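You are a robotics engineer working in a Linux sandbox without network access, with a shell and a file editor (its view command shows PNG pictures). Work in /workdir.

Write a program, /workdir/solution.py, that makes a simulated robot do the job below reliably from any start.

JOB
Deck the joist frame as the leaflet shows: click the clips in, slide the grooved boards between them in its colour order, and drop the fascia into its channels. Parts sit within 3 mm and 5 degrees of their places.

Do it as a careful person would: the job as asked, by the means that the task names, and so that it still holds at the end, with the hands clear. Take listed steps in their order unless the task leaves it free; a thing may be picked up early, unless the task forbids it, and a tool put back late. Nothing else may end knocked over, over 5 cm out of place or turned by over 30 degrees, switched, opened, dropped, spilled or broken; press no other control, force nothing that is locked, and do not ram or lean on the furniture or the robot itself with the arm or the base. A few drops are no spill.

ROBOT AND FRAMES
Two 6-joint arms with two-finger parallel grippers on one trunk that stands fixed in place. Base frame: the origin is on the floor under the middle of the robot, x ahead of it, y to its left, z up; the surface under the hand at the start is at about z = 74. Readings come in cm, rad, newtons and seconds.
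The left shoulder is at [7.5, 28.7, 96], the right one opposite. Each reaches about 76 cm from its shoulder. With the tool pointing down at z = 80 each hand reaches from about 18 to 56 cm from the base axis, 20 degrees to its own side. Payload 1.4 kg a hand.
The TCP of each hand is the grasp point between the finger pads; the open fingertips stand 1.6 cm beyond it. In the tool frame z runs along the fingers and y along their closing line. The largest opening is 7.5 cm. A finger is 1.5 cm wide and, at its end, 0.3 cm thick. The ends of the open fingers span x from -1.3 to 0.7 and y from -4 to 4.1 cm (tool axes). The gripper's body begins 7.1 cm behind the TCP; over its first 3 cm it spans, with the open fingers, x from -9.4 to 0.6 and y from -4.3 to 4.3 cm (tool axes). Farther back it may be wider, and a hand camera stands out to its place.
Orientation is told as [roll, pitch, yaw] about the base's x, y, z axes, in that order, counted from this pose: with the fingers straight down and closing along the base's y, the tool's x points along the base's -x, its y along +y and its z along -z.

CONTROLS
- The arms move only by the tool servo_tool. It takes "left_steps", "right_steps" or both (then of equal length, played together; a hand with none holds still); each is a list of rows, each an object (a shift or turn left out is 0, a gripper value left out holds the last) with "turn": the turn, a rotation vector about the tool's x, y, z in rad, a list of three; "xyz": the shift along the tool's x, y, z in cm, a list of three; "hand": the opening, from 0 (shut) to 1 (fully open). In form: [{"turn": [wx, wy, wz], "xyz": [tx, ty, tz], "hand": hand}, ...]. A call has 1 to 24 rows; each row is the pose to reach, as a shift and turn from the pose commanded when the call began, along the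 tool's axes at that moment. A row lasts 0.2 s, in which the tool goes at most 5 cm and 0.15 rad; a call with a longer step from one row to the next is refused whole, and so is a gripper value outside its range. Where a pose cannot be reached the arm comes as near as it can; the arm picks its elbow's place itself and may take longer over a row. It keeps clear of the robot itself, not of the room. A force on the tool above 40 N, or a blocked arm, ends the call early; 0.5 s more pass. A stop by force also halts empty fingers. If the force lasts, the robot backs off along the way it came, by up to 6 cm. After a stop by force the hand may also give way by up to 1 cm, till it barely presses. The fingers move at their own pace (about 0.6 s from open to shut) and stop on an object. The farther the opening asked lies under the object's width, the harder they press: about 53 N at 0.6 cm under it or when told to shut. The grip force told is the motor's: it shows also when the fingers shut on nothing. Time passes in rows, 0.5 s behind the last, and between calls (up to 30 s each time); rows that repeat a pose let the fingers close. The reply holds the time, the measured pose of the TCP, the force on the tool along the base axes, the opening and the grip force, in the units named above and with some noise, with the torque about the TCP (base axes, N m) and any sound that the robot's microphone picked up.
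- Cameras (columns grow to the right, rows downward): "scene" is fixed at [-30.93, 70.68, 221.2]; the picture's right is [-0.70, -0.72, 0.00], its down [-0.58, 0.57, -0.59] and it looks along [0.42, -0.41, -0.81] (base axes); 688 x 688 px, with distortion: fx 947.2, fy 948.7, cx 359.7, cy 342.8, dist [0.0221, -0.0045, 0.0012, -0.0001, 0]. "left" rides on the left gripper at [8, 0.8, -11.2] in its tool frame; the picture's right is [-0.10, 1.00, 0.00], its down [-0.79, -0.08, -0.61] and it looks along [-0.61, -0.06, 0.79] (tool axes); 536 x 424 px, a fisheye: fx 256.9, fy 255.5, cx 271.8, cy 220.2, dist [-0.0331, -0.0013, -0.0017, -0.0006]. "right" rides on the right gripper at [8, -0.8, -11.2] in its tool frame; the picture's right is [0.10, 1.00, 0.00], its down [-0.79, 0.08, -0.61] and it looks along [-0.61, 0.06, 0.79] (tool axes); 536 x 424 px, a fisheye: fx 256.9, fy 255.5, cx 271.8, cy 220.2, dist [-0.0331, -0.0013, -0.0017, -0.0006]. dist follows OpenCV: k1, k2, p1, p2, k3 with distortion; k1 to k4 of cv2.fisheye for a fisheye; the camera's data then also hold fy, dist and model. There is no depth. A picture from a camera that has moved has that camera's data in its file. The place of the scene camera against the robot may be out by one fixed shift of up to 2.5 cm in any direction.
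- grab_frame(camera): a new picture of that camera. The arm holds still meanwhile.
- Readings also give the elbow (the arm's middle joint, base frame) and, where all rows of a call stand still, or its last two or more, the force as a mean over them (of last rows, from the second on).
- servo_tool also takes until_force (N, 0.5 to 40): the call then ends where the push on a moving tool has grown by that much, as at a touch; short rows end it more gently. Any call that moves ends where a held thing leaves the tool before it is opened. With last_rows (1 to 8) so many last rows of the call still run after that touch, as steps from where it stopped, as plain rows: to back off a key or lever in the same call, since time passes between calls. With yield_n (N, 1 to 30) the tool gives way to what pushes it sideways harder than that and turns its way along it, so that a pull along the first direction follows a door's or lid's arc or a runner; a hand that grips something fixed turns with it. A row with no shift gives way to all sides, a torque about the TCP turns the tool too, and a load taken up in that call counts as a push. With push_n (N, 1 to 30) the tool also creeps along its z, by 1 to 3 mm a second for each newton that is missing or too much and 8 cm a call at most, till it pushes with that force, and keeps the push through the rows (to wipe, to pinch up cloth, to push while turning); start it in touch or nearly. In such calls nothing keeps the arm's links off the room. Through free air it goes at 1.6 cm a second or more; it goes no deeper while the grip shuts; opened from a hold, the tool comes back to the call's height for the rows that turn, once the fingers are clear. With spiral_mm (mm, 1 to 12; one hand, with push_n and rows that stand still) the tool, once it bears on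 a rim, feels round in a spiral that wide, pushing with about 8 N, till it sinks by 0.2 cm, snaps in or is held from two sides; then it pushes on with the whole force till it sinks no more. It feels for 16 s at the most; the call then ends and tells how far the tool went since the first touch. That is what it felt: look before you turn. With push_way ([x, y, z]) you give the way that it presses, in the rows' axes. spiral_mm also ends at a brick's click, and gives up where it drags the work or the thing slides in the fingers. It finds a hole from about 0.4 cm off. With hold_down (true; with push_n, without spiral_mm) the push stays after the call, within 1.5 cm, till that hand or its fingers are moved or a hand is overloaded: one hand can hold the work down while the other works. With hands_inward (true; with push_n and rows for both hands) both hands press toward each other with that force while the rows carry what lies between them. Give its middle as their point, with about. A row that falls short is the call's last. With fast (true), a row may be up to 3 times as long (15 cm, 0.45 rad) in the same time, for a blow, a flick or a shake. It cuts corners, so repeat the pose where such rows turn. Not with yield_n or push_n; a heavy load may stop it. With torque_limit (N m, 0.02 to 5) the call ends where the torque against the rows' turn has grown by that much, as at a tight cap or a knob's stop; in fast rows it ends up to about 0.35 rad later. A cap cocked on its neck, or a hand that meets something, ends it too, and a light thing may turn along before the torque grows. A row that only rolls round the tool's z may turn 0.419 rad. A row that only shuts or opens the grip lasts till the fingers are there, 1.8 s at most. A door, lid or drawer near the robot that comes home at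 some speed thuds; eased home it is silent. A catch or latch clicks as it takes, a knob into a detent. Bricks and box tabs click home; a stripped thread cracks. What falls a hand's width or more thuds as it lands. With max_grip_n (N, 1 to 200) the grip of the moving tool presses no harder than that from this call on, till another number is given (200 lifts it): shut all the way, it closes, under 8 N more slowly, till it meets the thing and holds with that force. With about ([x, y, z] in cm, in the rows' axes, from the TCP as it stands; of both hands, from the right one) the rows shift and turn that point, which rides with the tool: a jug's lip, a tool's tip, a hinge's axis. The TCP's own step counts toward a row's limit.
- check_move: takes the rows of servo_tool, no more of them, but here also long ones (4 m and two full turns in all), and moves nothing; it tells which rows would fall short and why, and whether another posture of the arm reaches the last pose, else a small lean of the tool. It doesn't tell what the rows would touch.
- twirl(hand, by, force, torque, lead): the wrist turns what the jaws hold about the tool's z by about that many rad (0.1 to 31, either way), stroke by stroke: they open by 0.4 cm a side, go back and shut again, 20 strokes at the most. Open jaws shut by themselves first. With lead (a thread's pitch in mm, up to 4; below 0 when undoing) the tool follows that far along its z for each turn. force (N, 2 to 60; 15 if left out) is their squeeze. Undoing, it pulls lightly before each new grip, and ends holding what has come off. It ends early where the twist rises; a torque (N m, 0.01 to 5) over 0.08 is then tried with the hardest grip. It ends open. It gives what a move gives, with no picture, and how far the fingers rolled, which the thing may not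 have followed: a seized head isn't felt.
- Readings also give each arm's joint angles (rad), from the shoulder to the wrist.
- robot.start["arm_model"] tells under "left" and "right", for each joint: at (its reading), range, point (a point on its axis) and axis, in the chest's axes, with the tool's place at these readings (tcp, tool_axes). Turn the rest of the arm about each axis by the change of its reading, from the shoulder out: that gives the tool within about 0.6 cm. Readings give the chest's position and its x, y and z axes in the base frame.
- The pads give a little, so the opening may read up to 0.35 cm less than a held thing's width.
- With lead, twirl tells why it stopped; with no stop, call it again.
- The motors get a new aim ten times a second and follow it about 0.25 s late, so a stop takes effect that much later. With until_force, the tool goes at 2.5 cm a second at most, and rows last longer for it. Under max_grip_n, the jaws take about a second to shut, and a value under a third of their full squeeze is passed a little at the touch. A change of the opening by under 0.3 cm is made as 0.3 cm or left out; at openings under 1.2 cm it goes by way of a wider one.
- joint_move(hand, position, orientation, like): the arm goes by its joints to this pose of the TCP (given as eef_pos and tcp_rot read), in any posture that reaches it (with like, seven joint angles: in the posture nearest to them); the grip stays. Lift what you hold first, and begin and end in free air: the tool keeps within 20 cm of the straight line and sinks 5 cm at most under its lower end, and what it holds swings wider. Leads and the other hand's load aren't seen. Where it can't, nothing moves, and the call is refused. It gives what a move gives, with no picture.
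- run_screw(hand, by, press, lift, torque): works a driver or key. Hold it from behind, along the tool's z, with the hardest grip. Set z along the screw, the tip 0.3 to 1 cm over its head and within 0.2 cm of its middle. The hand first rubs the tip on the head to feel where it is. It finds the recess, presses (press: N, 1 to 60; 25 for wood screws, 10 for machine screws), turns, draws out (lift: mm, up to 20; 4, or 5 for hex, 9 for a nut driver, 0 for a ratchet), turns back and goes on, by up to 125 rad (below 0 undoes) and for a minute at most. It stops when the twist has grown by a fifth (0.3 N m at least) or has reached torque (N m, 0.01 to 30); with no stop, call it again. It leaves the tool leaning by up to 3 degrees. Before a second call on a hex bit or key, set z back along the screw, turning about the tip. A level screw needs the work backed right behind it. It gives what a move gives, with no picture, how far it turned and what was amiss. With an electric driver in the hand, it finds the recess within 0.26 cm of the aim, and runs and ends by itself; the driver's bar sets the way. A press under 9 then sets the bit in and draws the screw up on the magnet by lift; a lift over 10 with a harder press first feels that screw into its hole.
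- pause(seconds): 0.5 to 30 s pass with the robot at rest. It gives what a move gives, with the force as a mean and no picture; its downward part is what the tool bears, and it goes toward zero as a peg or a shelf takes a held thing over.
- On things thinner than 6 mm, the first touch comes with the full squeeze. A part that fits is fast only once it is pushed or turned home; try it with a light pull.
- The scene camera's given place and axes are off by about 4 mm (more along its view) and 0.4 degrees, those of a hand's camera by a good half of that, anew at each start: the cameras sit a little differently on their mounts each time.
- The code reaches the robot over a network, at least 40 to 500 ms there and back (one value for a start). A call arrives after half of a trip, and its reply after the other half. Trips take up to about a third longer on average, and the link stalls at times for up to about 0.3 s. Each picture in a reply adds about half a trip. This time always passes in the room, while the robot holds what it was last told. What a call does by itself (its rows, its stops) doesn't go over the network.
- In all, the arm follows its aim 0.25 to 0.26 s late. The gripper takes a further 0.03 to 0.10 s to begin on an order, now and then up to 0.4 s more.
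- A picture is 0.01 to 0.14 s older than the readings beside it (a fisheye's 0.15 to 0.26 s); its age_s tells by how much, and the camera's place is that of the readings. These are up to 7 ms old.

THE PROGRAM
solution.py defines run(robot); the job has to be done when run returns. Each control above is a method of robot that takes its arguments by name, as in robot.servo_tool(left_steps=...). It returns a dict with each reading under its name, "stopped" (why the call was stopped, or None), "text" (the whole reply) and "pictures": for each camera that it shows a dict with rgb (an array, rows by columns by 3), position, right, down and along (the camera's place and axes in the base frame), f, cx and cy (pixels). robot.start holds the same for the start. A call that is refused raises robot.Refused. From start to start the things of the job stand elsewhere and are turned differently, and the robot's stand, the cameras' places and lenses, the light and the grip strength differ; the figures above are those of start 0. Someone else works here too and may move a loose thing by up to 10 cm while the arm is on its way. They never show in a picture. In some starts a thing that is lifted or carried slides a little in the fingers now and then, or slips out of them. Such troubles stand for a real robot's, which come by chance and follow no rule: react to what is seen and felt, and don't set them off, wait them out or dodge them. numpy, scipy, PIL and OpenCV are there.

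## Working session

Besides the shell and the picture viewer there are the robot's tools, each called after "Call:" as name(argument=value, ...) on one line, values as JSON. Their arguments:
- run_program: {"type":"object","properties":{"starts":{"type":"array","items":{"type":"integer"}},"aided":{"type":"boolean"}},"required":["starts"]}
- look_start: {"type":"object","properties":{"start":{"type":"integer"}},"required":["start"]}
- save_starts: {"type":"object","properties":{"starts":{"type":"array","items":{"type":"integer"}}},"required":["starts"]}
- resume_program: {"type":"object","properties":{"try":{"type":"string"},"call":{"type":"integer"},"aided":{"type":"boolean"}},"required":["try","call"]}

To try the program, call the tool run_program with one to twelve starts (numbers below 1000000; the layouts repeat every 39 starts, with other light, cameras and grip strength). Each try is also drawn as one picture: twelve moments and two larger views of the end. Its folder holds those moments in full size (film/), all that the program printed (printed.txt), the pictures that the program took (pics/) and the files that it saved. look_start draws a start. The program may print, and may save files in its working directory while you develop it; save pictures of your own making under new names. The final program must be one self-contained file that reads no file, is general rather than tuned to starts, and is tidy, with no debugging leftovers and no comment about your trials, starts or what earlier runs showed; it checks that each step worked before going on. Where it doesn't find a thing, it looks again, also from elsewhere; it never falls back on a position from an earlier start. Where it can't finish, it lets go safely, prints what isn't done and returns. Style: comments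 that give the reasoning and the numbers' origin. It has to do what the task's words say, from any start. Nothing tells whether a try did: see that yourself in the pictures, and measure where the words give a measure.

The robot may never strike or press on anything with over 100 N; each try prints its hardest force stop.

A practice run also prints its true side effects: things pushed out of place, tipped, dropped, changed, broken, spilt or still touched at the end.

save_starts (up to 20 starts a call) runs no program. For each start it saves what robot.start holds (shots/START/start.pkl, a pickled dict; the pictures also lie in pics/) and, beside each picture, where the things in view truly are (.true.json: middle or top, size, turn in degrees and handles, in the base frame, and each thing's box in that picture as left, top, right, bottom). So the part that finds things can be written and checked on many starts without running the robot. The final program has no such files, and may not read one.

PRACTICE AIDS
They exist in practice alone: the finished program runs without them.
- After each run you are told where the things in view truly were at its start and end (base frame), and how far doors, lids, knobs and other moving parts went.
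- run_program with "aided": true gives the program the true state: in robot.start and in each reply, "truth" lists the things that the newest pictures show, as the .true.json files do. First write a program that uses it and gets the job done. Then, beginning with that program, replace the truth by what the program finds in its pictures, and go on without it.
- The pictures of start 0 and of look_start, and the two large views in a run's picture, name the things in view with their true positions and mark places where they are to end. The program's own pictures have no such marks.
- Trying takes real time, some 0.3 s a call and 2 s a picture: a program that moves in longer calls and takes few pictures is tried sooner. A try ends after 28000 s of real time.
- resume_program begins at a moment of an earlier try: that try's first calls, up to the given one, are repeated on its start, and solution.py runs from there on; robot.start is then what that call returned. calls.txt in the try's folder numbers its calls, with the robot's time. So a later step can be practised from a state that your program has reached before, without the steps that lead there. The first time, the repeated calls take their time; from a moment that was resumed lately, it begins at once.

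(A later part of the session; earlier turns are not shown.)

View /workdir/v/a.png

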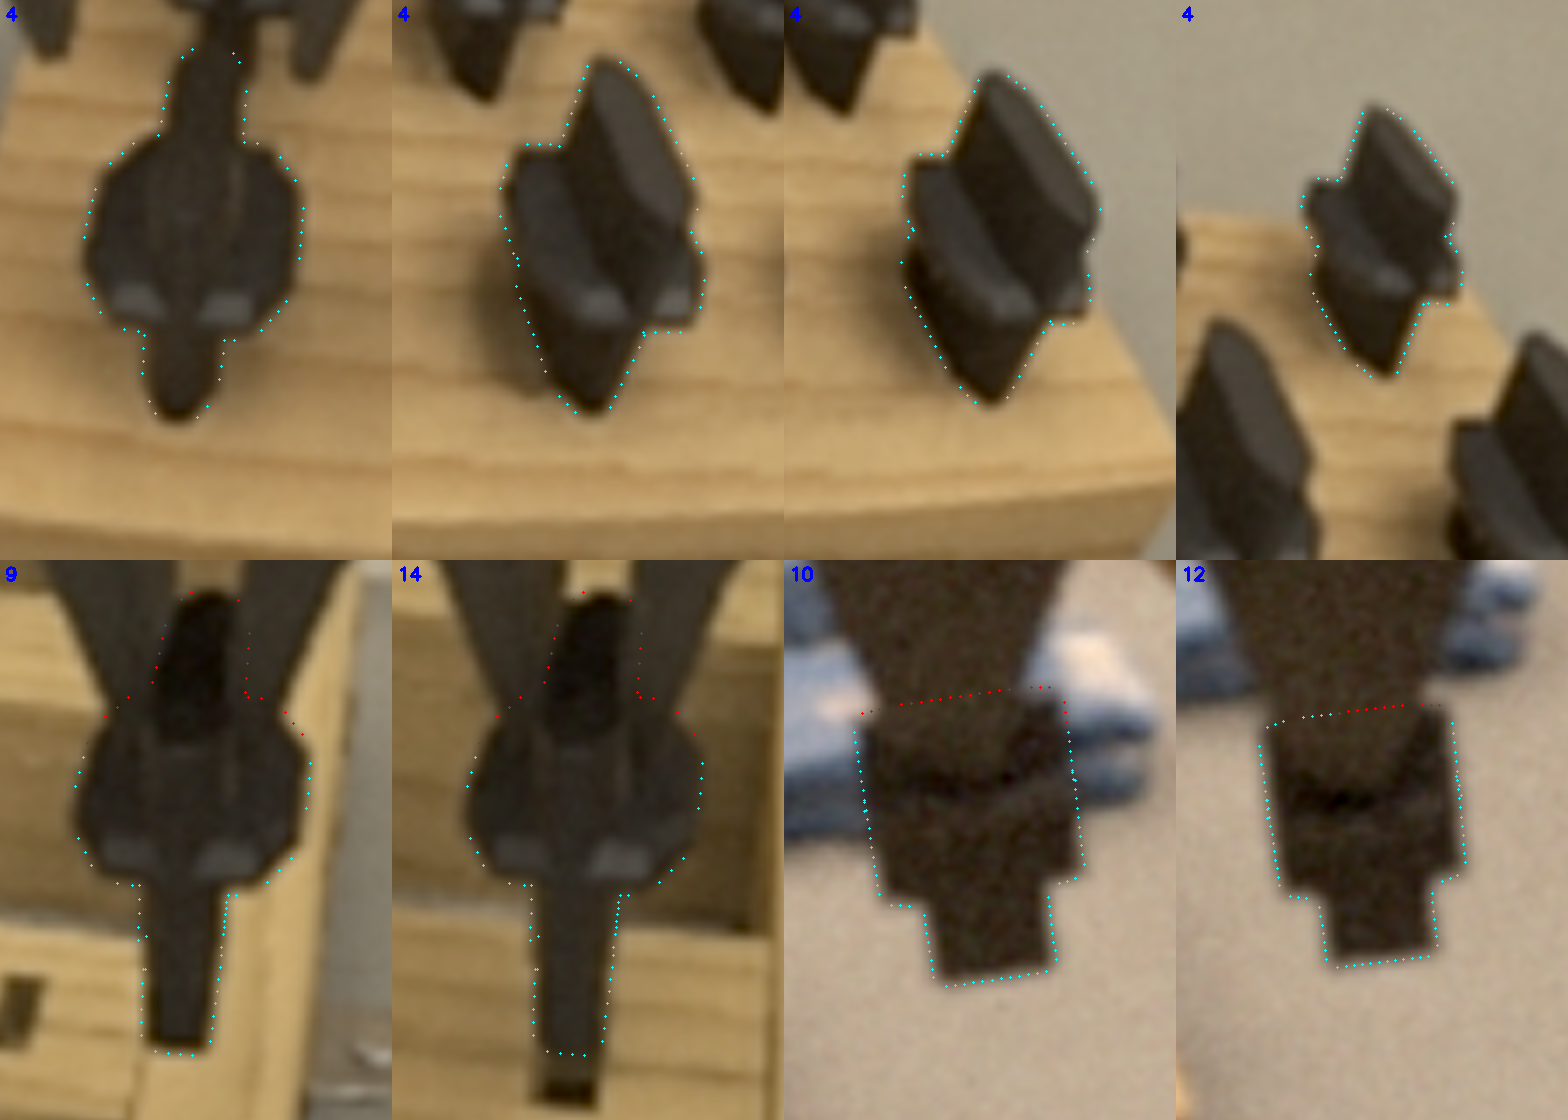

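```bash
cd /workdir; ls; cat build.sh; wc -l src/*
```

```text
ba.pkl
ba.py
base0.py
build.sh
ch.py
cl.py
core.py
dv.py
edge.py
f0.py
fing.py
fing2.py
fpos.pkl
kin.py
lib.py
m0.py
pics
runs
shots
solution.py
src
st.py
start0
tr.py
v
vw.py
x3.py
x4.py
#!/bin/bash
# usage: build.sh [experiment.py]   (debug build)
cd /workdir; cat src/[0-9]*.py > core.py; cp core.py solution.py
if [ -n "$1" ]; then cat $1 >> solution.py; fi
python -c "import ast;ast.parse(open('solution.py').read())"
   69 src/10_geom.py
  204 src/20_vision.py
   85 src/30_parts.py
  153 src/40_hand.py
  511 total
```

```bash
cd /workdir; cat src/10_geom.py src/20_vision.py
```

```text
import cv2
import numpy as np
from scipy.spatial.transform import Rotation
import pickle  #DBG
np.set_printoptions(linewidth=200, suppress=True, precision=2)  #DBG
LOG = []  #DBG

# ---------------------------------------------------------------------------
# Poses: 4x4 matrices, lengths in cm, angles in degrees unless said otherwise
# ---------------------------------------------------------------------------

inv = np.linalg.inv
norm = np.linalg.norm
DOWN = np.diag([-1.0, 1.0, -1.0])  # tool axes at roll = pitch = yaw = 0


class Setback(Exception):
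    """A step did not work; the text says what was seen."""


def pose(p=(0, 0, 0), R=None):
    T = np.eye(4)
    T[:3, 3] = p
    if R is not None:
        T[:3, :3] = R
    return T


def shift(x=0.0, y=0.0, z=0.0):
    return pose((x, y, z))


def spin(roll=0.0, pitch=0.0, yaw=0.0):
    return pose(R=Rotation.from_euler('xyz', [roll, pitch, yaw], degrees=True).as_matrix())


def tool_at(p, lean=0.0, yaw=0.0):
    """Tool pose with the fingers leaning forward from the vertical by `lean`."""
    return pose(p) @ spin(0, -lean, yaw) @ pose(R=DOWN)


def turned(rotvec):
    return Rotation.from_rotvec(rotvec).as_matrix()


def rotvec(R):
    return Rotation.from_matrix(R[:3, :3]).as_rotvec()


def apply(T, points):
    return np.asarray(points, float) @ T[:3, :3].T + T[:3, 3]


def heading(T):
    return np.degrees(np.arctan2(T[1, 0], T[0, 0]))


def tilt(T):
    return np.degrees(np.arccos(np.clip(T[2, 2], -1, 1)))


def corners(box):
    return np.array([(x, y, z) for x in box[0] for y in box[1] for z in box[2]], float)


def show(T):  #DBG
    return f"{T[:3, 3]} {Rotation.from_matrix(T[:3, :3]).as_euler('xyz', degrees=True)}"  #DBG


# ---------------------------------------------------------------------------
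# Seeing: the edges of a known shape are fitted to a hand camera's picture
# ---------------------------------------------------------------------------

# Colour mixes in which a thing's top face stands out from its sides and the table.
WOOD = (1.0, 0.0, -0.6)
LIGHT = (0.5, 0.35, 0.15)


class View:
    """One fisheye picture, with a mask of the pixels that the hand does not cover."""

    def __init__(self, picture):
        self.rgb = picture['rgb']
        self.colour = cv2.GaussianBlur(self.rgb.astype(np.float32), (0, 0), 0.7)
        self.focal = np.array([picture['f'], picture['fy']])
        self.centre = np.array([picture['cx'], picture['cy']])
        self.dist = np.array(picture['dist'], float)
        self.free = np.zeros(self.rgb.shape[:2], np.uint8)
        # The lens draws a disc of about one focal length in radius.
        cv2.circle(self.free, tuple(int(c) for c in self.centre), int(0.99 * picture['f']), 1, -1)
        self.free[:3] = self.free[-3:] = 0

    def bend(self, angle):
        a2, k = angle * angle, self.dist
        return 1 + a2 * (k[0] + a2 * (k[1] + a2 * (k[2] + a2 * k[3])))

    def project(self, points):
        r = np.hypot(points[..., 0], points[..., 1]) + 1e-9
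        angle = np.minimum(np.arctan2(r, points[..., 2]), 1.6)
        return points[..., :2] * (angle * self.bend(angle) / r)[..., None] * self.focal + self.centre

    def rays(self, pixels):
        xy = (np.asarray(pixels, float) - self.centre) / self.focal
        r = norm(xy, axis=-1, keepdims=True) + 1e-9
        angle = r
        for _ in range(6):
            angle = r / self.bend(angle)
        return np.concatenate([xy * np.sin(angle) / r, np.cos(angle)], axis=-1)

    def cover(self, points, margin=4):
        """Mask the convex outline of these points (camera frame) and a margin in pixels."""
        pairs = (points[:, None] + points[None]).reshape(-1, 3) / 2  # straight edges bulge in a fisheye
        hull = cv2.convexHull(self.project(pairs).astype(np.int32))
        cv2.fillConvexPoly(self.free, hull, 0)
        cv2.polylines(self.free, [hull], True, 0, 2 * margin + 1)

    def sees(self, pixels):
        return sample(self.free, pixels, cv2.INTER_NEAREST) > 0

    def mix(self, tint):
        return self.colour @ np.float32(tint)


def sample(image, pixels, how=cv2.INTER_LINEAR):
    flat = np.asarray(pixels, np.float32).reshape(-1, 2)
    n = len(flat)
    grid = np.resize(flat, (n // 1000 + 1, 1000, 2))  # remap takes no side over 32767
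    values = cv2.remap(image, grid, None, how).reshape((-1,) + image.shape[2:])[:n]
    return values.reshape(np.shape(pixels)[:-1] + image.shape[2:])


class Shape:
    """Sample points on a rigid thing's edges, and the boxes that can hide them.

    An edge is (start, end, bright, count); `bright` points from the edge into
    the side that looks brighter in `tint`.
    """

    def __init__(self, edges, tint, solids=()):
        points, along, bright = [], [], []
        for a, b, side, count in edges:
            a, b = np.array(a, float), np.array(b, float)
            for t in (np.arange(count) + 0.5) / count:
                points.append(a + t * (b - a))
                along.append((b - a) / norm(b - a))
                bright.append(side)
        self.points, self.along, self.bright = np.array(points), np.array(along), np.array(bright, float)
        self.tint, self.solids = tint, list(solids)

    def outline(self, view, T):
        """Pixels of the samples, their normals towards the bright side, and which are in sight."""
        pixels = view.project(apply(T, self.points))
        along = view.project(apply(T, self.points + 0.02 * self.along)) - pixels
        normals = along[:, ::-1] * [-1, 1] / (norm(along, axis=1, keepdims=True) + 1e-9)
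        side = view.project(apply(T, self.points + 0.02 * self.bright)) - pixels
        normals *= np.sign((normals * side).sum(1, keepdims=True) + 1e-12)
        return pixels, normals, view.sees(pixels) & ~behind(self.points, inv(T)[:3, 3], self.solids)


def silhouette(view, T, parts, spacing=0.12):
    """The outline of a dark thing made of convex parts, as it shows from about this pose."""
    flats = [view.project(apply(T, part)).astype(np.float32) for part in parts]
    hulls = [cv2.convexHull(flat, returnPoints=False).ravel() for flat in flats]
    eye, edges = inv(T)[:3, 3], []
    for part, hull in zip(parts, hulls):
        for a, b in zip(part[hull], part[np.roll(hull, 1)]):
            out = np.cross(b - a, a - eye)
            out *= np.sign(out @ (a - part.mean(0))) / norm(out)
            # Blur rounds the corners, so the last millimetre at either end is left out.
            length = norm(np.cross(b - a, a - eye)) / norm(a - eye)
            if length > 0.25:
                trim = (b - a) * 0.08 / length
                edges.append((a + trim, b - trim, out, max(1, round((length - 0.16) / spacing))))
    shape = Shape(edges, LIGHT)
    outside = view.project(apply(T, shape.points + 0.08 * shape.bright))
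    keep = [all(cv2.pointPolygonTest(flat[hull], tuple(pixel), False) < 0 for flat, hull in zip(flats, hulls))
            for pixel in outside]
    shape.points, shape.along, shape.bright = shape.points[keep], shape.along[keep], shape.bright[keep]
    return shape


def behind(points, eye, boxes):
    """Which points are hidden from the eye by one of the boxes (shrunk so their own edges show)."""
    way = eye - points
    way[np.abs(way) < 1e-9] = 1e-9
    hidden = np.zeros(len(points), bool)
    for box in boxes:
        low, high = np.array(box, float).T
        a, b = (low + 0.03 - points) / way, (high - 0.03 - points) / way
        enter, leave = np.minimum(a, b).max(1), np.maximum(a, b).min(1)
        hidden |= (leave > np.maximum(enter, 0)) & (enter < 1)
    return hidden


def edge_offsets(image, pixels, normals, reach, weak=0.06):
    """Offset in pixels along each normal to the clearest dark-to-bright step, and whether there is one."""
    steps = np.arange(-reach - 1.5, reach + 1.51, 0.5)
    across = normals[:, ::-1] * [-1.2, 1.2]
    lines = pixels[:, None] + steps[None, :, None] * normals[:, None]
    profile = sum(sample(image, lines + k * across[:, None], cv2.INTER_CUBIC) for k in (-1, 0, 1)) / 3
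    rise, steps = profile[:, 4:] - profile[:, :-4], steps[2:-2]
    mid = rise[:, 1:-1]
    peaks = (mid >= rise[:, :-2]) & (mid >= rise[:, 2:]) & (mid > weak * (np.abs(profile[:, 3:-3]) + 25))
    merit = np.where(peaks, np.sqrt(np.abs(mid)) * np.exp(-0.5 * (steps[1:-1] / reach) ** 2), 0)
    rows, k = np.arange(len(pixels)), merit.argmax(1) + 1
    a, b, c = rise[rows, k - 1], rise[rows, k], rise[rows, k + 1]
    return steps[k] + 0.25 * (a - c) / np.minimum(a - 2 * b + c, -1e-6), merit.max(1) > 0


def nudged(T, step):
    return T @ pose(step[:3], turned(step[3:]))


class Fit:
    """A shape's pose in the camera frame; `share` of the `count` samples in sight lie on an edge."""

    def __init__(self, T, share, count):
        self.T, self.share, self.count = T, share, count


def refine(view, shape, guess, slack, reaches=(6, 4, 3, 2, 2), start=None):
    """Gauss-Newton fit of a pose to the picture's edges.

    `slack` holds the expected errors of the guess along (cm) and about
    (degrees) the shape's own axes; they settle what the edges leave open.
    """
    image = view.mix(shape.tint)
    prior = 1 / np.r_[slack[:3], np.radians(slack[3:])] ** 2
    T = guess if start is None else start
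    for reach in reaches:
        pixels, normals, seen = shape.outline(view, T)
        offsets, found = edge_offsets(image, pixels, normals, reach)
        slope = np.stack([((view.project(apply(T, shape.points + 0.01 * axis)) - pixels) * normals).sum(1) / 0.01
                          for axis in np.eye(3)], 1)
        J = np.hstack([slope, np.cross(shape.points, slope)])
        drift = inv(guess) @ T
        drift = np.r_[drift[:3, 3], rotvec(drift)]
        step = np.zeros(6)
        for scale in (reach, reach / 2, reach / 4, reach / 4):
            # Edges are good to about 0.5 px; far outliers count next to nothing.
            weight = (seen & found) / (1 + ((offsets - J @ step) / scale) ** 2) ** 2 / 0.5 ** 2
            step = np.linalg.solve(J.T @ (weight[:, None] * J) + np.diag(prior), J.T @ (weight * offsets) - prior * drift)
        T = nudged(T, step)
    hits = seen & found & (np.abs(offsets - J @ step) < 0.9)
    return Fit(T, hits.sum() / max(seen.sum(), 1), int(seen.sum()))


def search(view, shape, guess, slack, radius=24, starts=1):
    """Like refine, but first slides the outline over the picture by up to `radius` pixels.

    Further starts are drawn from the slack, for guesses that are off in scale or turn too.
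    """
    image = cv2.GaussianBlur(view.mix(shape.tint), (0, 0), 1.5)
    slope = np.dstack(np.gradient(image)[::-1]) / (np.abs(image)[..., None] + 25) * view.free[..., None]
    span = np.arange(-radius, radius + 1, 2.0)
    slides = np.stack(np.meshgrid(span, span), -1).reshape(-1, 2)
    draws = np.random.default_rng(0).normal(size=(starts, 6)) * np.r_[slack[:3], np.radians(slack[3:])]
    draws[0] = 0
    fits = []
    for draw in draws:
        T = nudged(guess, draw)
        pixels, normals, seen = shape.outline(view, T)
        if seen.sum() < 8:
            continue
        pixels, normals = pixels[seen], normals[seen]
        merit = np.tanh((sample(slope, pixels + slides[:, None]) * normals).sum(2) / 0.04).sum(1)
        slide = slides[np.argmax(merit * (1 - 0.1 * (slides ** 2).sum(1) / radius ** 2))]
        before, after = view.rays(pixels.mean(0)), view.rays(pixels.mean(0) + slide)
        T = pose((after - before) * norm(apply(T, shape.points[seen].mean(0)))) @ T
        fits.append(refine(view, shape, guess, slack, (8, 6, 4, 3, 2, 2), T))
    return max(fits, key=lambda fit: fit.share * fit.count, default=Fit(guess, 0.0, 0))
```

```bash
cd /workdir; cat src/30_parts.py src/40_hand.py; cat x3.py
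```

```text
# ---------------------------------------------------------------------------
# The kit's measures, taken from pictures of it from several sides
# ---------------------------------------------------------------------------

TABLE = 74.0
# Frame axes: origin on the joists' top amid the eight slots, x towards the back stop, y to the left.
FRAME_HEIGHT = 5.0
JOIST_X, JOIST_HALF = 5.0, 1.91
SLOT_YS = (9.6, 3.2, -3.2, -9.6)
SLOT_HALF = (0.8, 0.3)
RAIL_IN, RAIL_OUT, RAIL_FRONT, RAIL_BACK = 11.52, 13.67, -8.55, 10.45
STOP_X, STOP_TOP = 8.55, 2.9
# Holder axes: origin amid its top, x along the clips' fins.
HOLDER_BOX = ((-5, 5), (-8, 8), (-2, 0))
HOLDER_SEATS = [(x, y) for x in (-2.5, 2.5) for y in (5.7, 1.9, -1.9, -5.7)]
# Clip axes: origin where the fin stands on the wood, x along the fin.
CLIP_TOP, CLIP_TENON = 2.45, 1.2


def clip_solids(x, y, z=0.0):
    """Boxes round a standing clip's fin and wings, with 1.5 mm to spare."""
    return [((x - 1.45, x + 1.45), (y - 0.45, y + 0.45), (z - 0.2, z + CLIP_TOP + 0.15)),
            ((x - 1.45, x + 1.45), (y - 1.1, y + 1.1), (z + 0.95, z + 1.55))]


def frame_shape(extra_solids=()):
    edges, solids = [], list(extra_solids)
    for x in (-JOIST_X, JOIST_X):
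        solids.append(((x - JOIST_HALF, x + JOIST_HALF), (-RAIL_IN, RAIL_IN), (-FRAME_HEIGHT, 0)))
        for s in (-1, 1):
            edges.append(((x + s * JOIST_HALF, -RAIL_IN, 0), (x + s * JOIST_HALF, RAIL_IN, 0), (-s, 0, 0), 30))
            for y in SLOT_YS:
                dx, dy = s * SLOT_HALF[0], s * SLOT_HALF[1]
                edges.append(((x - 0.6, y + dy, 0), (x + 0.6, y + dy, 0), (0, s, 0), 4))
                edges.append(((x + dx, y - 0.1, 0), (x + dx, y + 0.1, 0), (s, 0, 0), 1))
    for s in (-1, 1):
        inner, outer = s * RAIL_IN, s * RAIL_OUT
        solids.append(((RAIL_FRONT, RAIL_BACK), sorted((inner, outer)), (-FRAME_HEIGHT, 0)))
        edges += [((RAIL_FRONT, outer, 0), (RAIL_BACK, outer, 0), (0, -s, 0), 30),
                  ((-3, inner, 0), (3, inner, 0), (0, s, 0), 10),
                  ((RAIL_FRONT, inner, 0), (-7, inner, 0), (0, s, 0), 3),
                  ((RAIL_FRONT, inner, 0), (RAIL_FRONT, outer, 0), (1, 0, 0), 5),
                  ((STOP_X, inner, STOP_TOP), (RAIL_BACK, inner, STOP_TOP), (0, -s, 0), 3)]
    solids.append(((STOP_X, RAIL_BACK), (-RAIL_IN, RAIL_IN), (-FRAME_HEIGHT, STOP_TOP)))
    edges.append(((STOP_X, -RAIL_IN, STOP_TOP), (STOP_X, RAIL_IN, STOP_TOP), (1, 0, 0), 24))
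    return Shape(edges, WOOD, solids)


def top_edges(box, per_cm):
    (x0, x1), (y0, y1), (_, z) = box
    nx, ny = max(3, int(per_cm * (x1 - x0))), max(3, int(per_cm * (y1 - y0)))
    return [((x0, y0, z), (x1, y0, z), (0, 1, 0), nx), ((x0, y1, z), (x1, y1, z), (0, -1, 0), nx),
            ((x0, y0, z), (x0, y1, z), (1, 0, 0), ny), ((x1, y0, z), (x1, y1, z), (-1, 0, 0), ny)]


def holder_shape(filled):
    return Shape(top_edges(HOLDER_BOX, 3), WOOD, [box for seat in filled for box in clip_solids(*seat)])


# Outline of the open right gripper as its camera sees it (tool axes; the left one is its mirror
# image): per finger the pad's far edge and the outer edge, each from the tip back.
FINGER_OUTLINES = {
    -1: ([(0.26, -3.78, 1.79), (-1.15, -3.75, 1.04), (-4.47, -3.92, -2.98)],
         [(0.58, -4.02, 1.59), (0.60, -4.50, -1.19), (0.52, -6.12, -4.90), (0.35, -6.27, -6.10)]),
    1: ([(0.33, 3.82, 1.73), (-0.75, 3.74, 1.39), (-5.04, 3.97, -3.61)],
        [(0.64, 4.01, 1.44), (0.64, 4.48, -1.20), (0.65, 6.28, -5.55)])}
FULL_GAP = 7.5


def finger_lines(mirror, gap):
    """Per finger: its side (+-1 along the tool's y) and both outlines at this opening."""
    for side, lines in FINGER_OUTLINES.items():
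        closing = (0, side * (gap - FULL_GAP) / 2, 0)
        yield side * mirror, [(np.array(line) + closing) * (1, mirror, 1) for line in lines]


def finger_shape(mirror, gap):
    edges = []
    for side, lines in finger_lines(mirror, gap):
        for line, bright in zip(lines, (-side, side)):
            for a, b in zip(line, line[1:]):
                edges.append((a + 0.1 * (b - a), b - 0.1 * (b - a), (0, bright, 0), 8))
    return Shape(edges, LIGHT)


# ---------------------------------------------------------------------------
# Arms and hands
# ---------------------------------------------------------------------------

JOINTS = [0, 1, 3, 4, 5, 6]  # the third of the seven readings is a dummy


class Arm:
    """The arm's kinematics, from the model that the robot gives at the start."""

    def __init__(self, start, side):
        model = start['arm_model'][side]
        chest = pose(start['chest position'], np.array(start['chest axes']).T)
        self.home = np.array(model['at'])[JOINTS]
        self.axes = np.array(model['axis'])[JOINTS] @ chest[:3, :3].T
        self.axes /= norm(self.axes, axis=1, keepdims=True)
        self.pivots = apply(chest, np.array(model['point'])[JOINTS])
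        self.limits = np.array(model['range'])[JOINTS].T
        self.tool = chest @ pose(model['tcp'], turned(rotvec(np.array(model['tool_axes']).T)))

    def forward(self, joints):
        """Tool pose and its Jacobian."""
        T, axes, pivots = np.eye(4), [], []
        for axis, pivot, R in zip(self.axes, self.pivots, turned(self.axes * (joints - self.home)[:, None])):
            axes.append(T[:3, :3] @ axis)
            pivots.append(apply(T, pivot))
            T = T @ pose(pivot - R @ pivot, R)
        T = T @ self.tool
        return T, np.vstack([np.cross(axes, T[:3, 3] - pivots).T, np.transpose(axes)])

    def solve(self, target, joints=None):
        """Joint angles for a tool pose, or None if it is out of reach."""
        joints = self.home if joints is None else joints
        scale = np.array([1, 1, 1, 20, 20, 20.0])  # a radian counts like the hand's length
        for _ in range(40):
            T, J = self.forward(joints)
            miss = np.r_[target[:3, 3] - T[:3, 3], rotvec(target[:3, :3] @ T[:3, :3].T)] * scale
            if norm(miss) < 0.005:
                return joints
            J = J * scale[:, None]
            step = J.T @ np.linalg.solve(J @ J.T + 0.2 * np.eye(6), miss)
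            joints = np.clip(joints + step * min(1, 0.4 / np.abs(step).max()), *self.limits)
        return None

    def reaches(self, target, elbow=0.45):
        """In reach with the elbow still bent by that much (rad) and no joint at its stop."""
        joints = self.solve(target)
        return joints is not None and joints[2] > elbow and \
            np.all(joints > self.limits[0] + 0.06) and np.all(joints < self.limits[1] - 0.06)


class Hand:
    """One hand. Poses given to it are true ones: `offset` and `twist` turn readings into them."""

    def __init__(self, robot, side):
        self.robot, self.side = robot, side
        self.mirror = 1 if side == 'right' else -1
        self.arm = Arm(robot.start, side)
        self.offset, self.twist = np.zeros(3), np.eye(3)
        self.note(robot.start)
        self.aim = self.reading
        picture = robot.start['pictures'][side]
        axes = np.array([picture[name] for name in ('right', 'down', 'along')]).T
        self.mount = inv(self.reading) @ pose(picture['position'], turned(rotvec(axes)))

    def note(self, reply):
        R = Rotation.from_euler('xyz', reply[self.side + '_tcp_rot']).as_matrix() @ DOWN
        self.reading = pose(reply[self.side + '_eef_pos'], R)
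        self.joints = np.array(reply[self.side + '_joint angles'])[JOINTS]
        self.force = np.array(reply[self.side + '_wrist_force'])
        self.gap = reply[self.side + '_finger_gap']
        self.reply = reply

    @property
    def pose(self):
        return pose(self.reading[:3, 3] + self.offset, self.twist @ self.reading[:3, :3])

    @property
    def camera(self):
        return self.pose @ self.mount

    def as_read(self, T):
        return pose(T[:3, 3] - self.offset, self.twist.T @ T[:3, :3])

    def correct(self, true_camera):
        """Take over where a picture showed the camera to be."""
        T = true_camera @ inv(self.mount)
        self.offset = T[:3, 3] - self.reading[:3, 3]
        self.twist = T[:3, :3] @ self.reading[:3, :3].T

    def send(self, aims, gap=None, **options):
        """One call through these commanded poses; tells whether it ran to its end."""
        rows = []
        for aim in aims:
            step = inv(self.aim) @ aim
            rows.append({'xyz': step[:3, 3].tolist(), 'turn': rotvec(step).tolist()})
            if gap is not None:
                rows[-1]['hand'] = gap / FULL_GAP
        self.note(self.robot.servo_tool(**{self.side + '_steps': rows}, **options))
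        # A call that is cut short leaves the command about where the tool stands.
        lag = inv(aims[-1]) @ self.reading
        whole = not self.reply['stopped'] and 'short' not in self.reply['text']
        self.aim = aims[-1] if whole else self.reading
        extra = [t for t in self.reply['text'].split('\n') if not t.startswith(('left_', 'right_', 'time_s', 'chest', 'left joints', 'right joints'))]  #DBG
        print(f"   {self.side[0]} t={self.reply['time_s']} n={len(rows)} at {self.pose[:3, 3]} lag {self.reading[:3, 3] - aims[-1][:3, 3]} F {self.force} gap {self.gap} {options or ''} {self.reply['stopped'] or ''} {extra or ''}")  #DBG
        return whole

    def follow(self, aims, gap=None, pace=3.5, rest=1, **options):
        """Go through commanded poses in straight lines at `pace` cm a row, then rest some rows."""
        rows, last = [], self.aim
        for aim in aims:
            way, turn = aim[:3, 3] - last[:3, 3], rotvec(aim[:3, :3] @ last[:3, :3].T)
            count = max(1, int(np.ceil(max(norm(way) / pace, norm(turn) / 0.13))))
            rows += [pose(last[:3, 3] + way * k / count, turned(turn * k / count) @ last[:3, :3])
                     for k in range(1, count + 1)]
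            last = aim
        rows += [last] * rest
        return all(self.send(rows[k:k + 24], gap, **options) for k in range(0, len(rows), 24))

    def move(self, *targets, **options):
        return self.follow([self.as_read(T) for T in targets], **options)

    def grip(self, gap, **options):
        return self.send([self.aim] * 3, gap, **options)

    def look(self, masked=True):
        picture = self.robot.grab_frame(camera=self.side)['pictures'][self.side]
        view = View(picture)
        if masked:
            to_camera = inv(self.mount)
            for _, lines in finger_lines(self.mirror, self.gap):
                for part in (slice(0, 2), slice(1, None)):
                    view.cover(apply(to_camera, np.vstack([line[part] for line in lines])))
            # The carriage and the body behind it.
            view.cover(apply(to_camera, corners(((-4, 0.7), (-6.5, 6.5), (-14, -5.6)))))
        LOG.append(dict(side=self.side, picture=picture, reading=self.reading, pose=self.pose, mount=self.mount, gap=self.gap, t=self.reply['time_s']))  #DBG
        print(f'   pic {len(LOG) - 1} {self.side}')  #DBG
        return view

    def calibrate(self):
        """The camera sits some 2 mm off its given place; its view of the open fingers tells how."""
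        view = self.look(masked=False)
        # Turned about the camera, so that the slack stays a shift of 2 mm and a turn of 0.2 degrees.
        shape = finger_shape(self.mirror, self.gap)
        shape.points = shape.points - self.mount[:3, 3]
        to_eye = pose(self.mount[:3, 3])
        fit = search(view, shape, inv(self.mount) @ to_eye, (0.2, 0.2, 0.2, 0.2, 0.2, 0.2), radius=10)
        print('calib', self.side, fit.share, fit.count, show(to_eye @ inv(fit.T)))  #DBG
        if fit.share > 0.6:
            self.mount = to_eye @ inv(fit.T)
        return fit.share > 0.6


def run(robot):
    try: run2(robot)
    finally: pickle.dump(LOG,open('log.pkl','wb'))
def run2(robot):
    L=Hand(robot,'left'); R=Hand(robot,'right')
    L.move(tool_at((36,30,99),45),rest=2); L.calibrate()
    R.move(tool_at((38,-25,97),45),rest=2); R.calibrate()
    H=shift(52.9,-21.5,76)@spin(yaw=11)
    hs=holder_shape(HOLDER_SEATS)
    def sight():
        nonlocal H
        v=R.look(); f=search(v,hs,inv(R.camera)@H,(1,1,1,3,3,3),starts=4)
        R.correct(H@inv(f.T)); print('holder',f.share,f.count,R.offset,np.degrees(rotvec(R.twist)),'tip',show(inv(H)@R.pose@shift(.1,0,1.6)))
    seat=H@shift(-2.5,5.7,0)
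    G=lambda z: seat@tool_at((0,0,z),25)@shift(-.1,0,-1.6)
    R.move(G(8),gap=1.8,rest=2); sight()
    R.move(G(3.5),rest=2); sight()
    for k in range(3):
        R.follow([pose(R.aim[:3,3]+G(3.2 if k<1 else 1.7)[:3,3]-R.pose[:3,3],R.as_read(G(3))[:3,:3])],rest=2); sight()
    R.grip(0); sight()
    R.move(G(5),pace=1,rest=2); sight()
    R.move(G(12),tool_at((42,-3,90),25),rest=2); R.look()
    for yaw,lean,p in ((-90,45,(42,5,91.5)),(-70,45,(40,4.5,91.5)),(-90,30,(42,4,91))):
        L.move(tool_at(np.array(p)+(0,6,0),lean,yaw),tool_at(p,lean,yaw),rest=2); L.look()
    robot.grab_frame(camera='scene')
    L.move(tool_at((42,14,93),30,-90),tool_at((36,30,99),45))
    F=shift(53.5,9.75,79); fs=frame_shape()
    held=inv(G(1.7))@seat
    def sightf():
        v=R.look(); v.cover(apply(inv(R.mount)@held,corners(((-1.3,1.3),(-1,1),(-1.2,2.5)))))
        f=search(v,fs,inv(R.camera)@F,(1,1,1,3,3,3),starts=4)
        R.correct(F@inv(f.T)); print('frame',f.share,f.count,R.offset,np.degrees(rotvec(R.twist)),'clip',show(inv(slot)@R.pose@held))
    slot=F@shift(-5,-9.6,0)
    S=lambda z: slot@shift(0,0,z)@inv(held)
    R.move(S(5),rest=2); sightf()
    R.move(S(2.2),rest=2); sightf()
    for k in range(3):
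        R.follow([pose(R.aim[:3,3]+S(1.6)[:3,3]-R.pose[:3,3],R.as_read(S(3))[:3,:3])],rest=2); sightf()
    for k in range(9):
        R.follow([shift(0,0,-.4)@R.aim],rest=2); sightf()
    R.grip(1.8); sightf()
    R.move(S(4),rest=2); sightf()
```

```bash
cd /workdir; cat cl.py; cat dv.py vw.py lib.py tr.py; cat x4.py; ls runs; ls shots/4 shots/4/pics
```

```text
from dv import *
from scipy.optimize import least_squares
L=getlog('007_start4')
par=dict(tl=.75,tw=.25,td=1.2,fw=.3,fs=.95,fn=.08,fl=1.3,top=2.45,w0=1.1,w1=1.4,ww=.95,ws=.55,we=.5,wl=1.3,wc=.1)
def parts(q):
    g=type('o',(),q); S=[(a,b) for a in (1,-1) for b in (1,-1)]
    ten=np.array([(a*g.tl,b*g.tw,z) for a,b in S for z in (-g.td,0)])
    fin=np.array([(a*x,b*y,z) for a,b in S for x,y in ((g.fs,g.fw),(g.fl,g.fn)) for z in (0,g.top)])
    wing=np.array([(a*g.ws,b*g.ww,z) for a,b in S for z in (g.w0,g.w1)]+[(a*g.wl,b*g.we,z) for a,b in S for z in (g.w0+g.wc,g.w1-g.wc)])
    return [ten,fin,wing]
H=shift(52.9,-21.5,76)@spin(yaw=11); hs=holder_shape(HOLDER_SEATS)
obs=[]  # view, T0, group, seated
for i in (2,3,4):
    v=mkview(L[i]); f=search(v,hs,inv(L[i]['pose']@L[i]['mount'])@H,(1,1,1,3,3,3))
    for k,s in enumerate(HOLDER_SEATS): obs.append([v,f.T@shift(*s),k,True,i])
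held=inv(tool_at((0.25,0,1.8),26)@shift(-.1,0,-1.6))
for i in (9,13,14): obs.append([mkview(L[i]),inv(L[i]['mount'])@held,8,False,i])
for j,i in enumerate((10,12)):
    v=mkview(L[i]); T=inv(L[i]['pose']@L[i]['mount'])@L[9]['pose']@held
    u=np.array([[410-399/3,300-405/3],[410-417/3,300-(858-570)/3]][j]); d=v.rays(u); T[:3,3]=d*norm(T[:3,3])
    v.free[int(u[1])+22:]=0
    obs.append([v,T,9+j,False,i])
Y=np.zeros((11,6)); free=['tl','tw','td','fw','fs','fn','top','w0','w1','ww','ws','we','wc','fl','wl']; p0=dict(par)
sg=np.array([[.04,.04,.01,.02,.02,.02]]*8+[[.15,.1,.15,.01,.05,.01]]+[[1,2,1,.05,.1,.1]]*2)
def samples(v,T,Ps,seated):
    sh=silhouette(v,T,Ps[1:] if seated else Ps); V=np.vstack(Ps); W=np.zeros((len(sh.points),len(V)))
    for n,(p,a) in enumerate(zip(sh.points,sh.along)):
        d=norm(np.cross(V-p,a),axis=1); t=(V-p)@a; c=np.where(d<1e-6)[0]; i0=c[t[c]<0][np.argmax(t[c][t[c]<0])]; i1=c[t[c]>0][np.argmin(t[c][t[c]>0])]
        W[n,i0]=t[i1]/(t[i1]-t[i0]); W[n,i1]=1-W[n,i0]
    return sh,W
for r in (5,4,3,2,2,2,2):
    D=[]
    for v,T0,k,seated,i in obs:
        T=nudged(T0,Y[k]); sh,W=samples(v,T,parts(par),seated); px,n,seen=sh.outline(v,T); s,ok=edge_offsets(v.mix(LIGHT),px,n,r,.2); ok&=seen
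        D.append((v,T0,k,W[ok],(px+s[:,None]*n)[ok],n[ok]))
    def fn(x):
        V=np.vstack(parts({**par,**dict(zip(free,x))})); y=x[len(free):-1].reshape(11,6)
        return np.concatenate([((v.project(apply(nudged(T0,y[k]),W@V))-tg)*n).sum(1)+x[-1] for v,T0,k,W,tg,n in D]+[(y/sg).ravel()*.1,(x[:len(free)]-[p0[k] for k in free])/np.array([.02 if k in('top','td','ww','fl') else .2 for k in free])*.1])
    res=least_squares(fn,np.r_[[par[k] for k in free],Y.ravel(),0],loss='cauchy',f_scale=r/5,max_nfev=10); x=res.x; par.update(zip(free,x)); Y=x[len(free):-1].reshape(11,6)
    print(np.median(abs(res.fun)).round(3),x[-1].round(2),{k:round(float(par[k]),2) for k in free})
print(Y)
ims=[]
for v,T0,k,seated,i in obs:
    if (i==4 and k in(0,2,3,7)) or i in (9,14,10,12):
        T=nudged(T0,Y[k]); u,w=v.project(apply(T,[0,0,.7])); ims.append(overlay(v,[(silhouette(v,T,parts(par)[seated:]),T)],(u-28,w-40,u+28,w+40),7,label=i))
sheet(ims,4,'v/a.png')
from core import *
from PIL import Image
from lib import sheet
def getlog(run): return pickle.load(open(f'runs/{run}/log.pkl','rb'))
class FakeRobot:
    def __init__(s,l): s.l=l
    def grab_frame(s,camera): return {'pictures':{camera:s.l['picture']}}
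def mkview(l,**kw):
    h=Hand.__new__(Hand); h.robot=FakeRobot(l); h.side=l['side']; h.mirror=1 if h.side=='right' else -1; h.mount=l['mount']; h.gap=l['gap']; h.reading=l['reading']; h.offset=np.zeros(3); h.twist=np.eye(3); h.reply={'time_s':0}
    import io,contextlib
    with contextlib.redirect_stdout(io.StringIO()): v=h.look(**kw)
    return v
def overlay(v,items,box=None,k=3,g=1.4,mask=False,label=None):
    im=(255*(v.rgb/255.)**(1/g)).astype(np.uint8)
    if mask: im[v.free==0]=(im[v.free==0]*.6+np.array([0,0,100])*.4).astype(np.uint8)
    im=cv2.resize(im,None,fx=k,fy=k,interpolation=cv2.INTER_CUBIC)
    for shape,T in items:
        px,n,seen=shape.outline(v,T)
        for (u,w),s in zip(px,seen):
            if abs(u)<2000 and abs(w)<2000: cv2.circle(im,(int((u+.5)*k),int((w+.5)*k)),1,(0,255,255) if s else (255,0,0),-1)
    if box is not None: im=im[int(box[1]*k):int(box[3]*k),int(box[0]*k):int(box[2]*k)]
    im=np.ascontiguousarray(im[::-1,::-1])
    if label is not None: cv2.putText(im,str(label),(5,20),0,.6,(0,0,255),2)
    return im
import sys,pickle
from lib import *
def crops(run,idx,box=(212,130,332,250),k=4,cols=4,out='v/a.png',g=1.5):
    L=pickle.load(open(f'runs/{run}/log.pkl','rb')); ims=[]
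    for i in idx:
        im=Image.fromarray(L[i]['picture']['rgb']).crop(box).rotate(180); im=im.resize((int(im.width*k),int(im.height*k)),Image.BICUBIC)
        im=(255*(np.array(im)/255.)**(1/g)).astype(np.uint8); cv2.putText(im,str(i),(5,20),0,.7,(0,0,255),2); ims.append(im)
    sheet(ims,cols,out)
import json, pickle, numpy as np, cv2
from PIL import Image
from scipy.spatial.transform import Rotation as Rot
def load(path):
    d=json.load(open(path.replace('.png','.json')))
    d['rgb']=np.array(Image.open(path).convert('RGB'))
    return d
def camR(c): return np.array([c['right'],c['down'],c['along']],float).T
def proj_c(c,P):
    P=np.atleast_2d(P); k=c['dist']
    if c['model']=='fisheye':
        r=np.hypot(P[:,0],P[:,1]); t=np.arctan2(r,P[:,2]); t2=t*t
        s=t*(1+t2*(k[0]+t2*(k[1]+t2*(k[2]+t2*k[3]))))/np.maximum(r,1e-9)
        x,y=P[:,0]*s,P[:,1]*s
    else:
        a,b=P[:,0]/P[:,2],P[:,1]/P[:,2]; r2=a*a+b*b
        s=1+r2*(k[0]+r2*(k[1]+r2*k[4]))
        x=a*s+2*k[2]*a*b+k[3]*(r2+2*a*a); y=b*s+k[2]*(r2+2*b*b)+2*k[3]*a*b
    return np.stack([c['f']*x+c['cx'],c['fy']*y+c['cy']],1)
def proj(c,P): return proj_c(c,(np.atleast_2d(P)-np.array(c['position']))@camR(c))
def rays_c(c,uv):
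    uv=np.atleast_2d(np.array(uv,float)); k=c['dist']
    x=(uv[:,0]-c['cx'])/c['f']; y=(uv[:,1]-c['cy'])/c['fy']
    if c['model']=='fisheye':
        d=np.hypot(x,y); t=d.copy()
        for _ in range(8):
            t2=t*t; t=d/(1+t2*(k[0]+t2*(k[1]+t2*(k[2]+t2*k[3]))))
        s=np.sin(t)/np.maximum(d,1e-9)
        return np.stack([x*s,y*s,np.cos(t)],1)
    p=cv2.undistortPoints(np.stack([x,y],1)[:,None],np.eye(3),np.array(k,float))[:,0]
    v=np.c_[p,np.ones(len(p))]; return v/np.linalg.norm(v,axis=1)[:,None]
def rays(c,uv): return rays_c(c,uv)@camR(c).T
def hit(c,uv,z):
    r=rays(c,uv); p=np.array(c['position']); return p+r*((z-p[2])/r[:,2])[:,None]
def ortho(c,z,x0,x1,y0,y1,s=10):
    # top view: up is +x, left is +y
    X,Y=np.meshgrid(np.arange(x1,x0,-1/s),np.arange(y1,y0,-1/s),indexing='ij')
    uv=proj(c,np.stack([X.ravel(),Y.ravel(),np.full(X.size,z)],1)).astype(np.float32)
    return cv2.remap(c['rgb'],uv[:,0].reshape(X.shape),uv[:,1].reshape(X.shape),cv2.INTER_CUBIC)
def zoom(path,box,k,out,rot=False,gain=1):
    im=Image.open(path).convert('RGB').crop(box); im=im.resize((im.width*k,im.height*k),Image.BICUBIC)
    if gain!=1: im=Image.fromarray((255*(np.array(im)/255.)**(1/gain)).astype(np.uint8))
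    if rot: im=im.rotate(180)
    im.save(out)
def sheet(ims,cols,out):
    ims=[Image.fromarray(i) if isinstance(i,np.ndarray) else i for i in ims]
    w=max(i.width for i in ims); h=max(i.height for i in ims)
    W=Image.new('RGB',(w*cols,h*((len(ims)+cols-1)//cols)))
    for j,i in enumerate(ims): W.paste(i,((j%cols)*w,(j//cols)*h))
    W.save(out)
import json,pickle,numpy as np
def truth(i):
    T={}
    for c in ['scene','left','right']:
        for t in json.load(open(f'shots/{i}/pics/000_{c}.true.json'))['things']:
            T[(t['name'],tuple(t['centre']))]=t
    return list(T.values())
if __name__=='__main__':
  for i in range(42):
    T=truth(i)
    d=pickle.load(open(f'shots/{i}/start.pkl','rb'))
    s=f'{i:2d} '
    for n in ['grey','beige','red','white','clip holder']:
        for t in T:
            if t['name'].startswith(n): s+=f"{n[:4]} {t['centre'][0]:5.1f},{t['centre'][1]:5.1f},{t['centre'][2]:4.1f} {t['yaw']:5.0f} | "
    names=set(t['name'] for t in T)
    print(s,len(T),d['left_eef_pos'],d['right_eef_pos'], [n for n in names if not any(k in n for k in ['grooved','fascia','clip'])])
import os
def run(robot):
    print(list(robot.start.keys())); print(os.getcwd(), os.path.exists('/workdir/NOTES.md'))
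    r=robot.start
    R=Rotation.from_euler('xyz', r['right_tcp_rot']).as_matrix() @ DOWN
    way=(R.T@[0,0,-1]).tolist()
    def P(r): print([t for t in r['text'].split('\n') if not t.startswith(('left_','chest','right_joint','right_elbow'))])
    P(r)
    P(robot.servo_tool(right_steps=[{'xyz':[0,0,0]}]*2,push_n=3,spiral_mm=4,push_way=way))
    robot.grab_frame(camera='right')
    for f in (6,10,15,20,25,30):
        P(robot.servo_tool(right_steps=[{'xyz':[0,0,0]}]*10,push_n=f,push_way=way))
        robot.grab_frame(camera='right')
004_start4
005_start4
006_start4
007_start4
008_start4
shots/4:
pics
start.pkl

shots/4/pics:
000_left.json
000_left.png
000_left.true.json
000_right.json
000_right.png
000_right.true.json
000_scene.json
000_scene.png
000_scene.true.json
```

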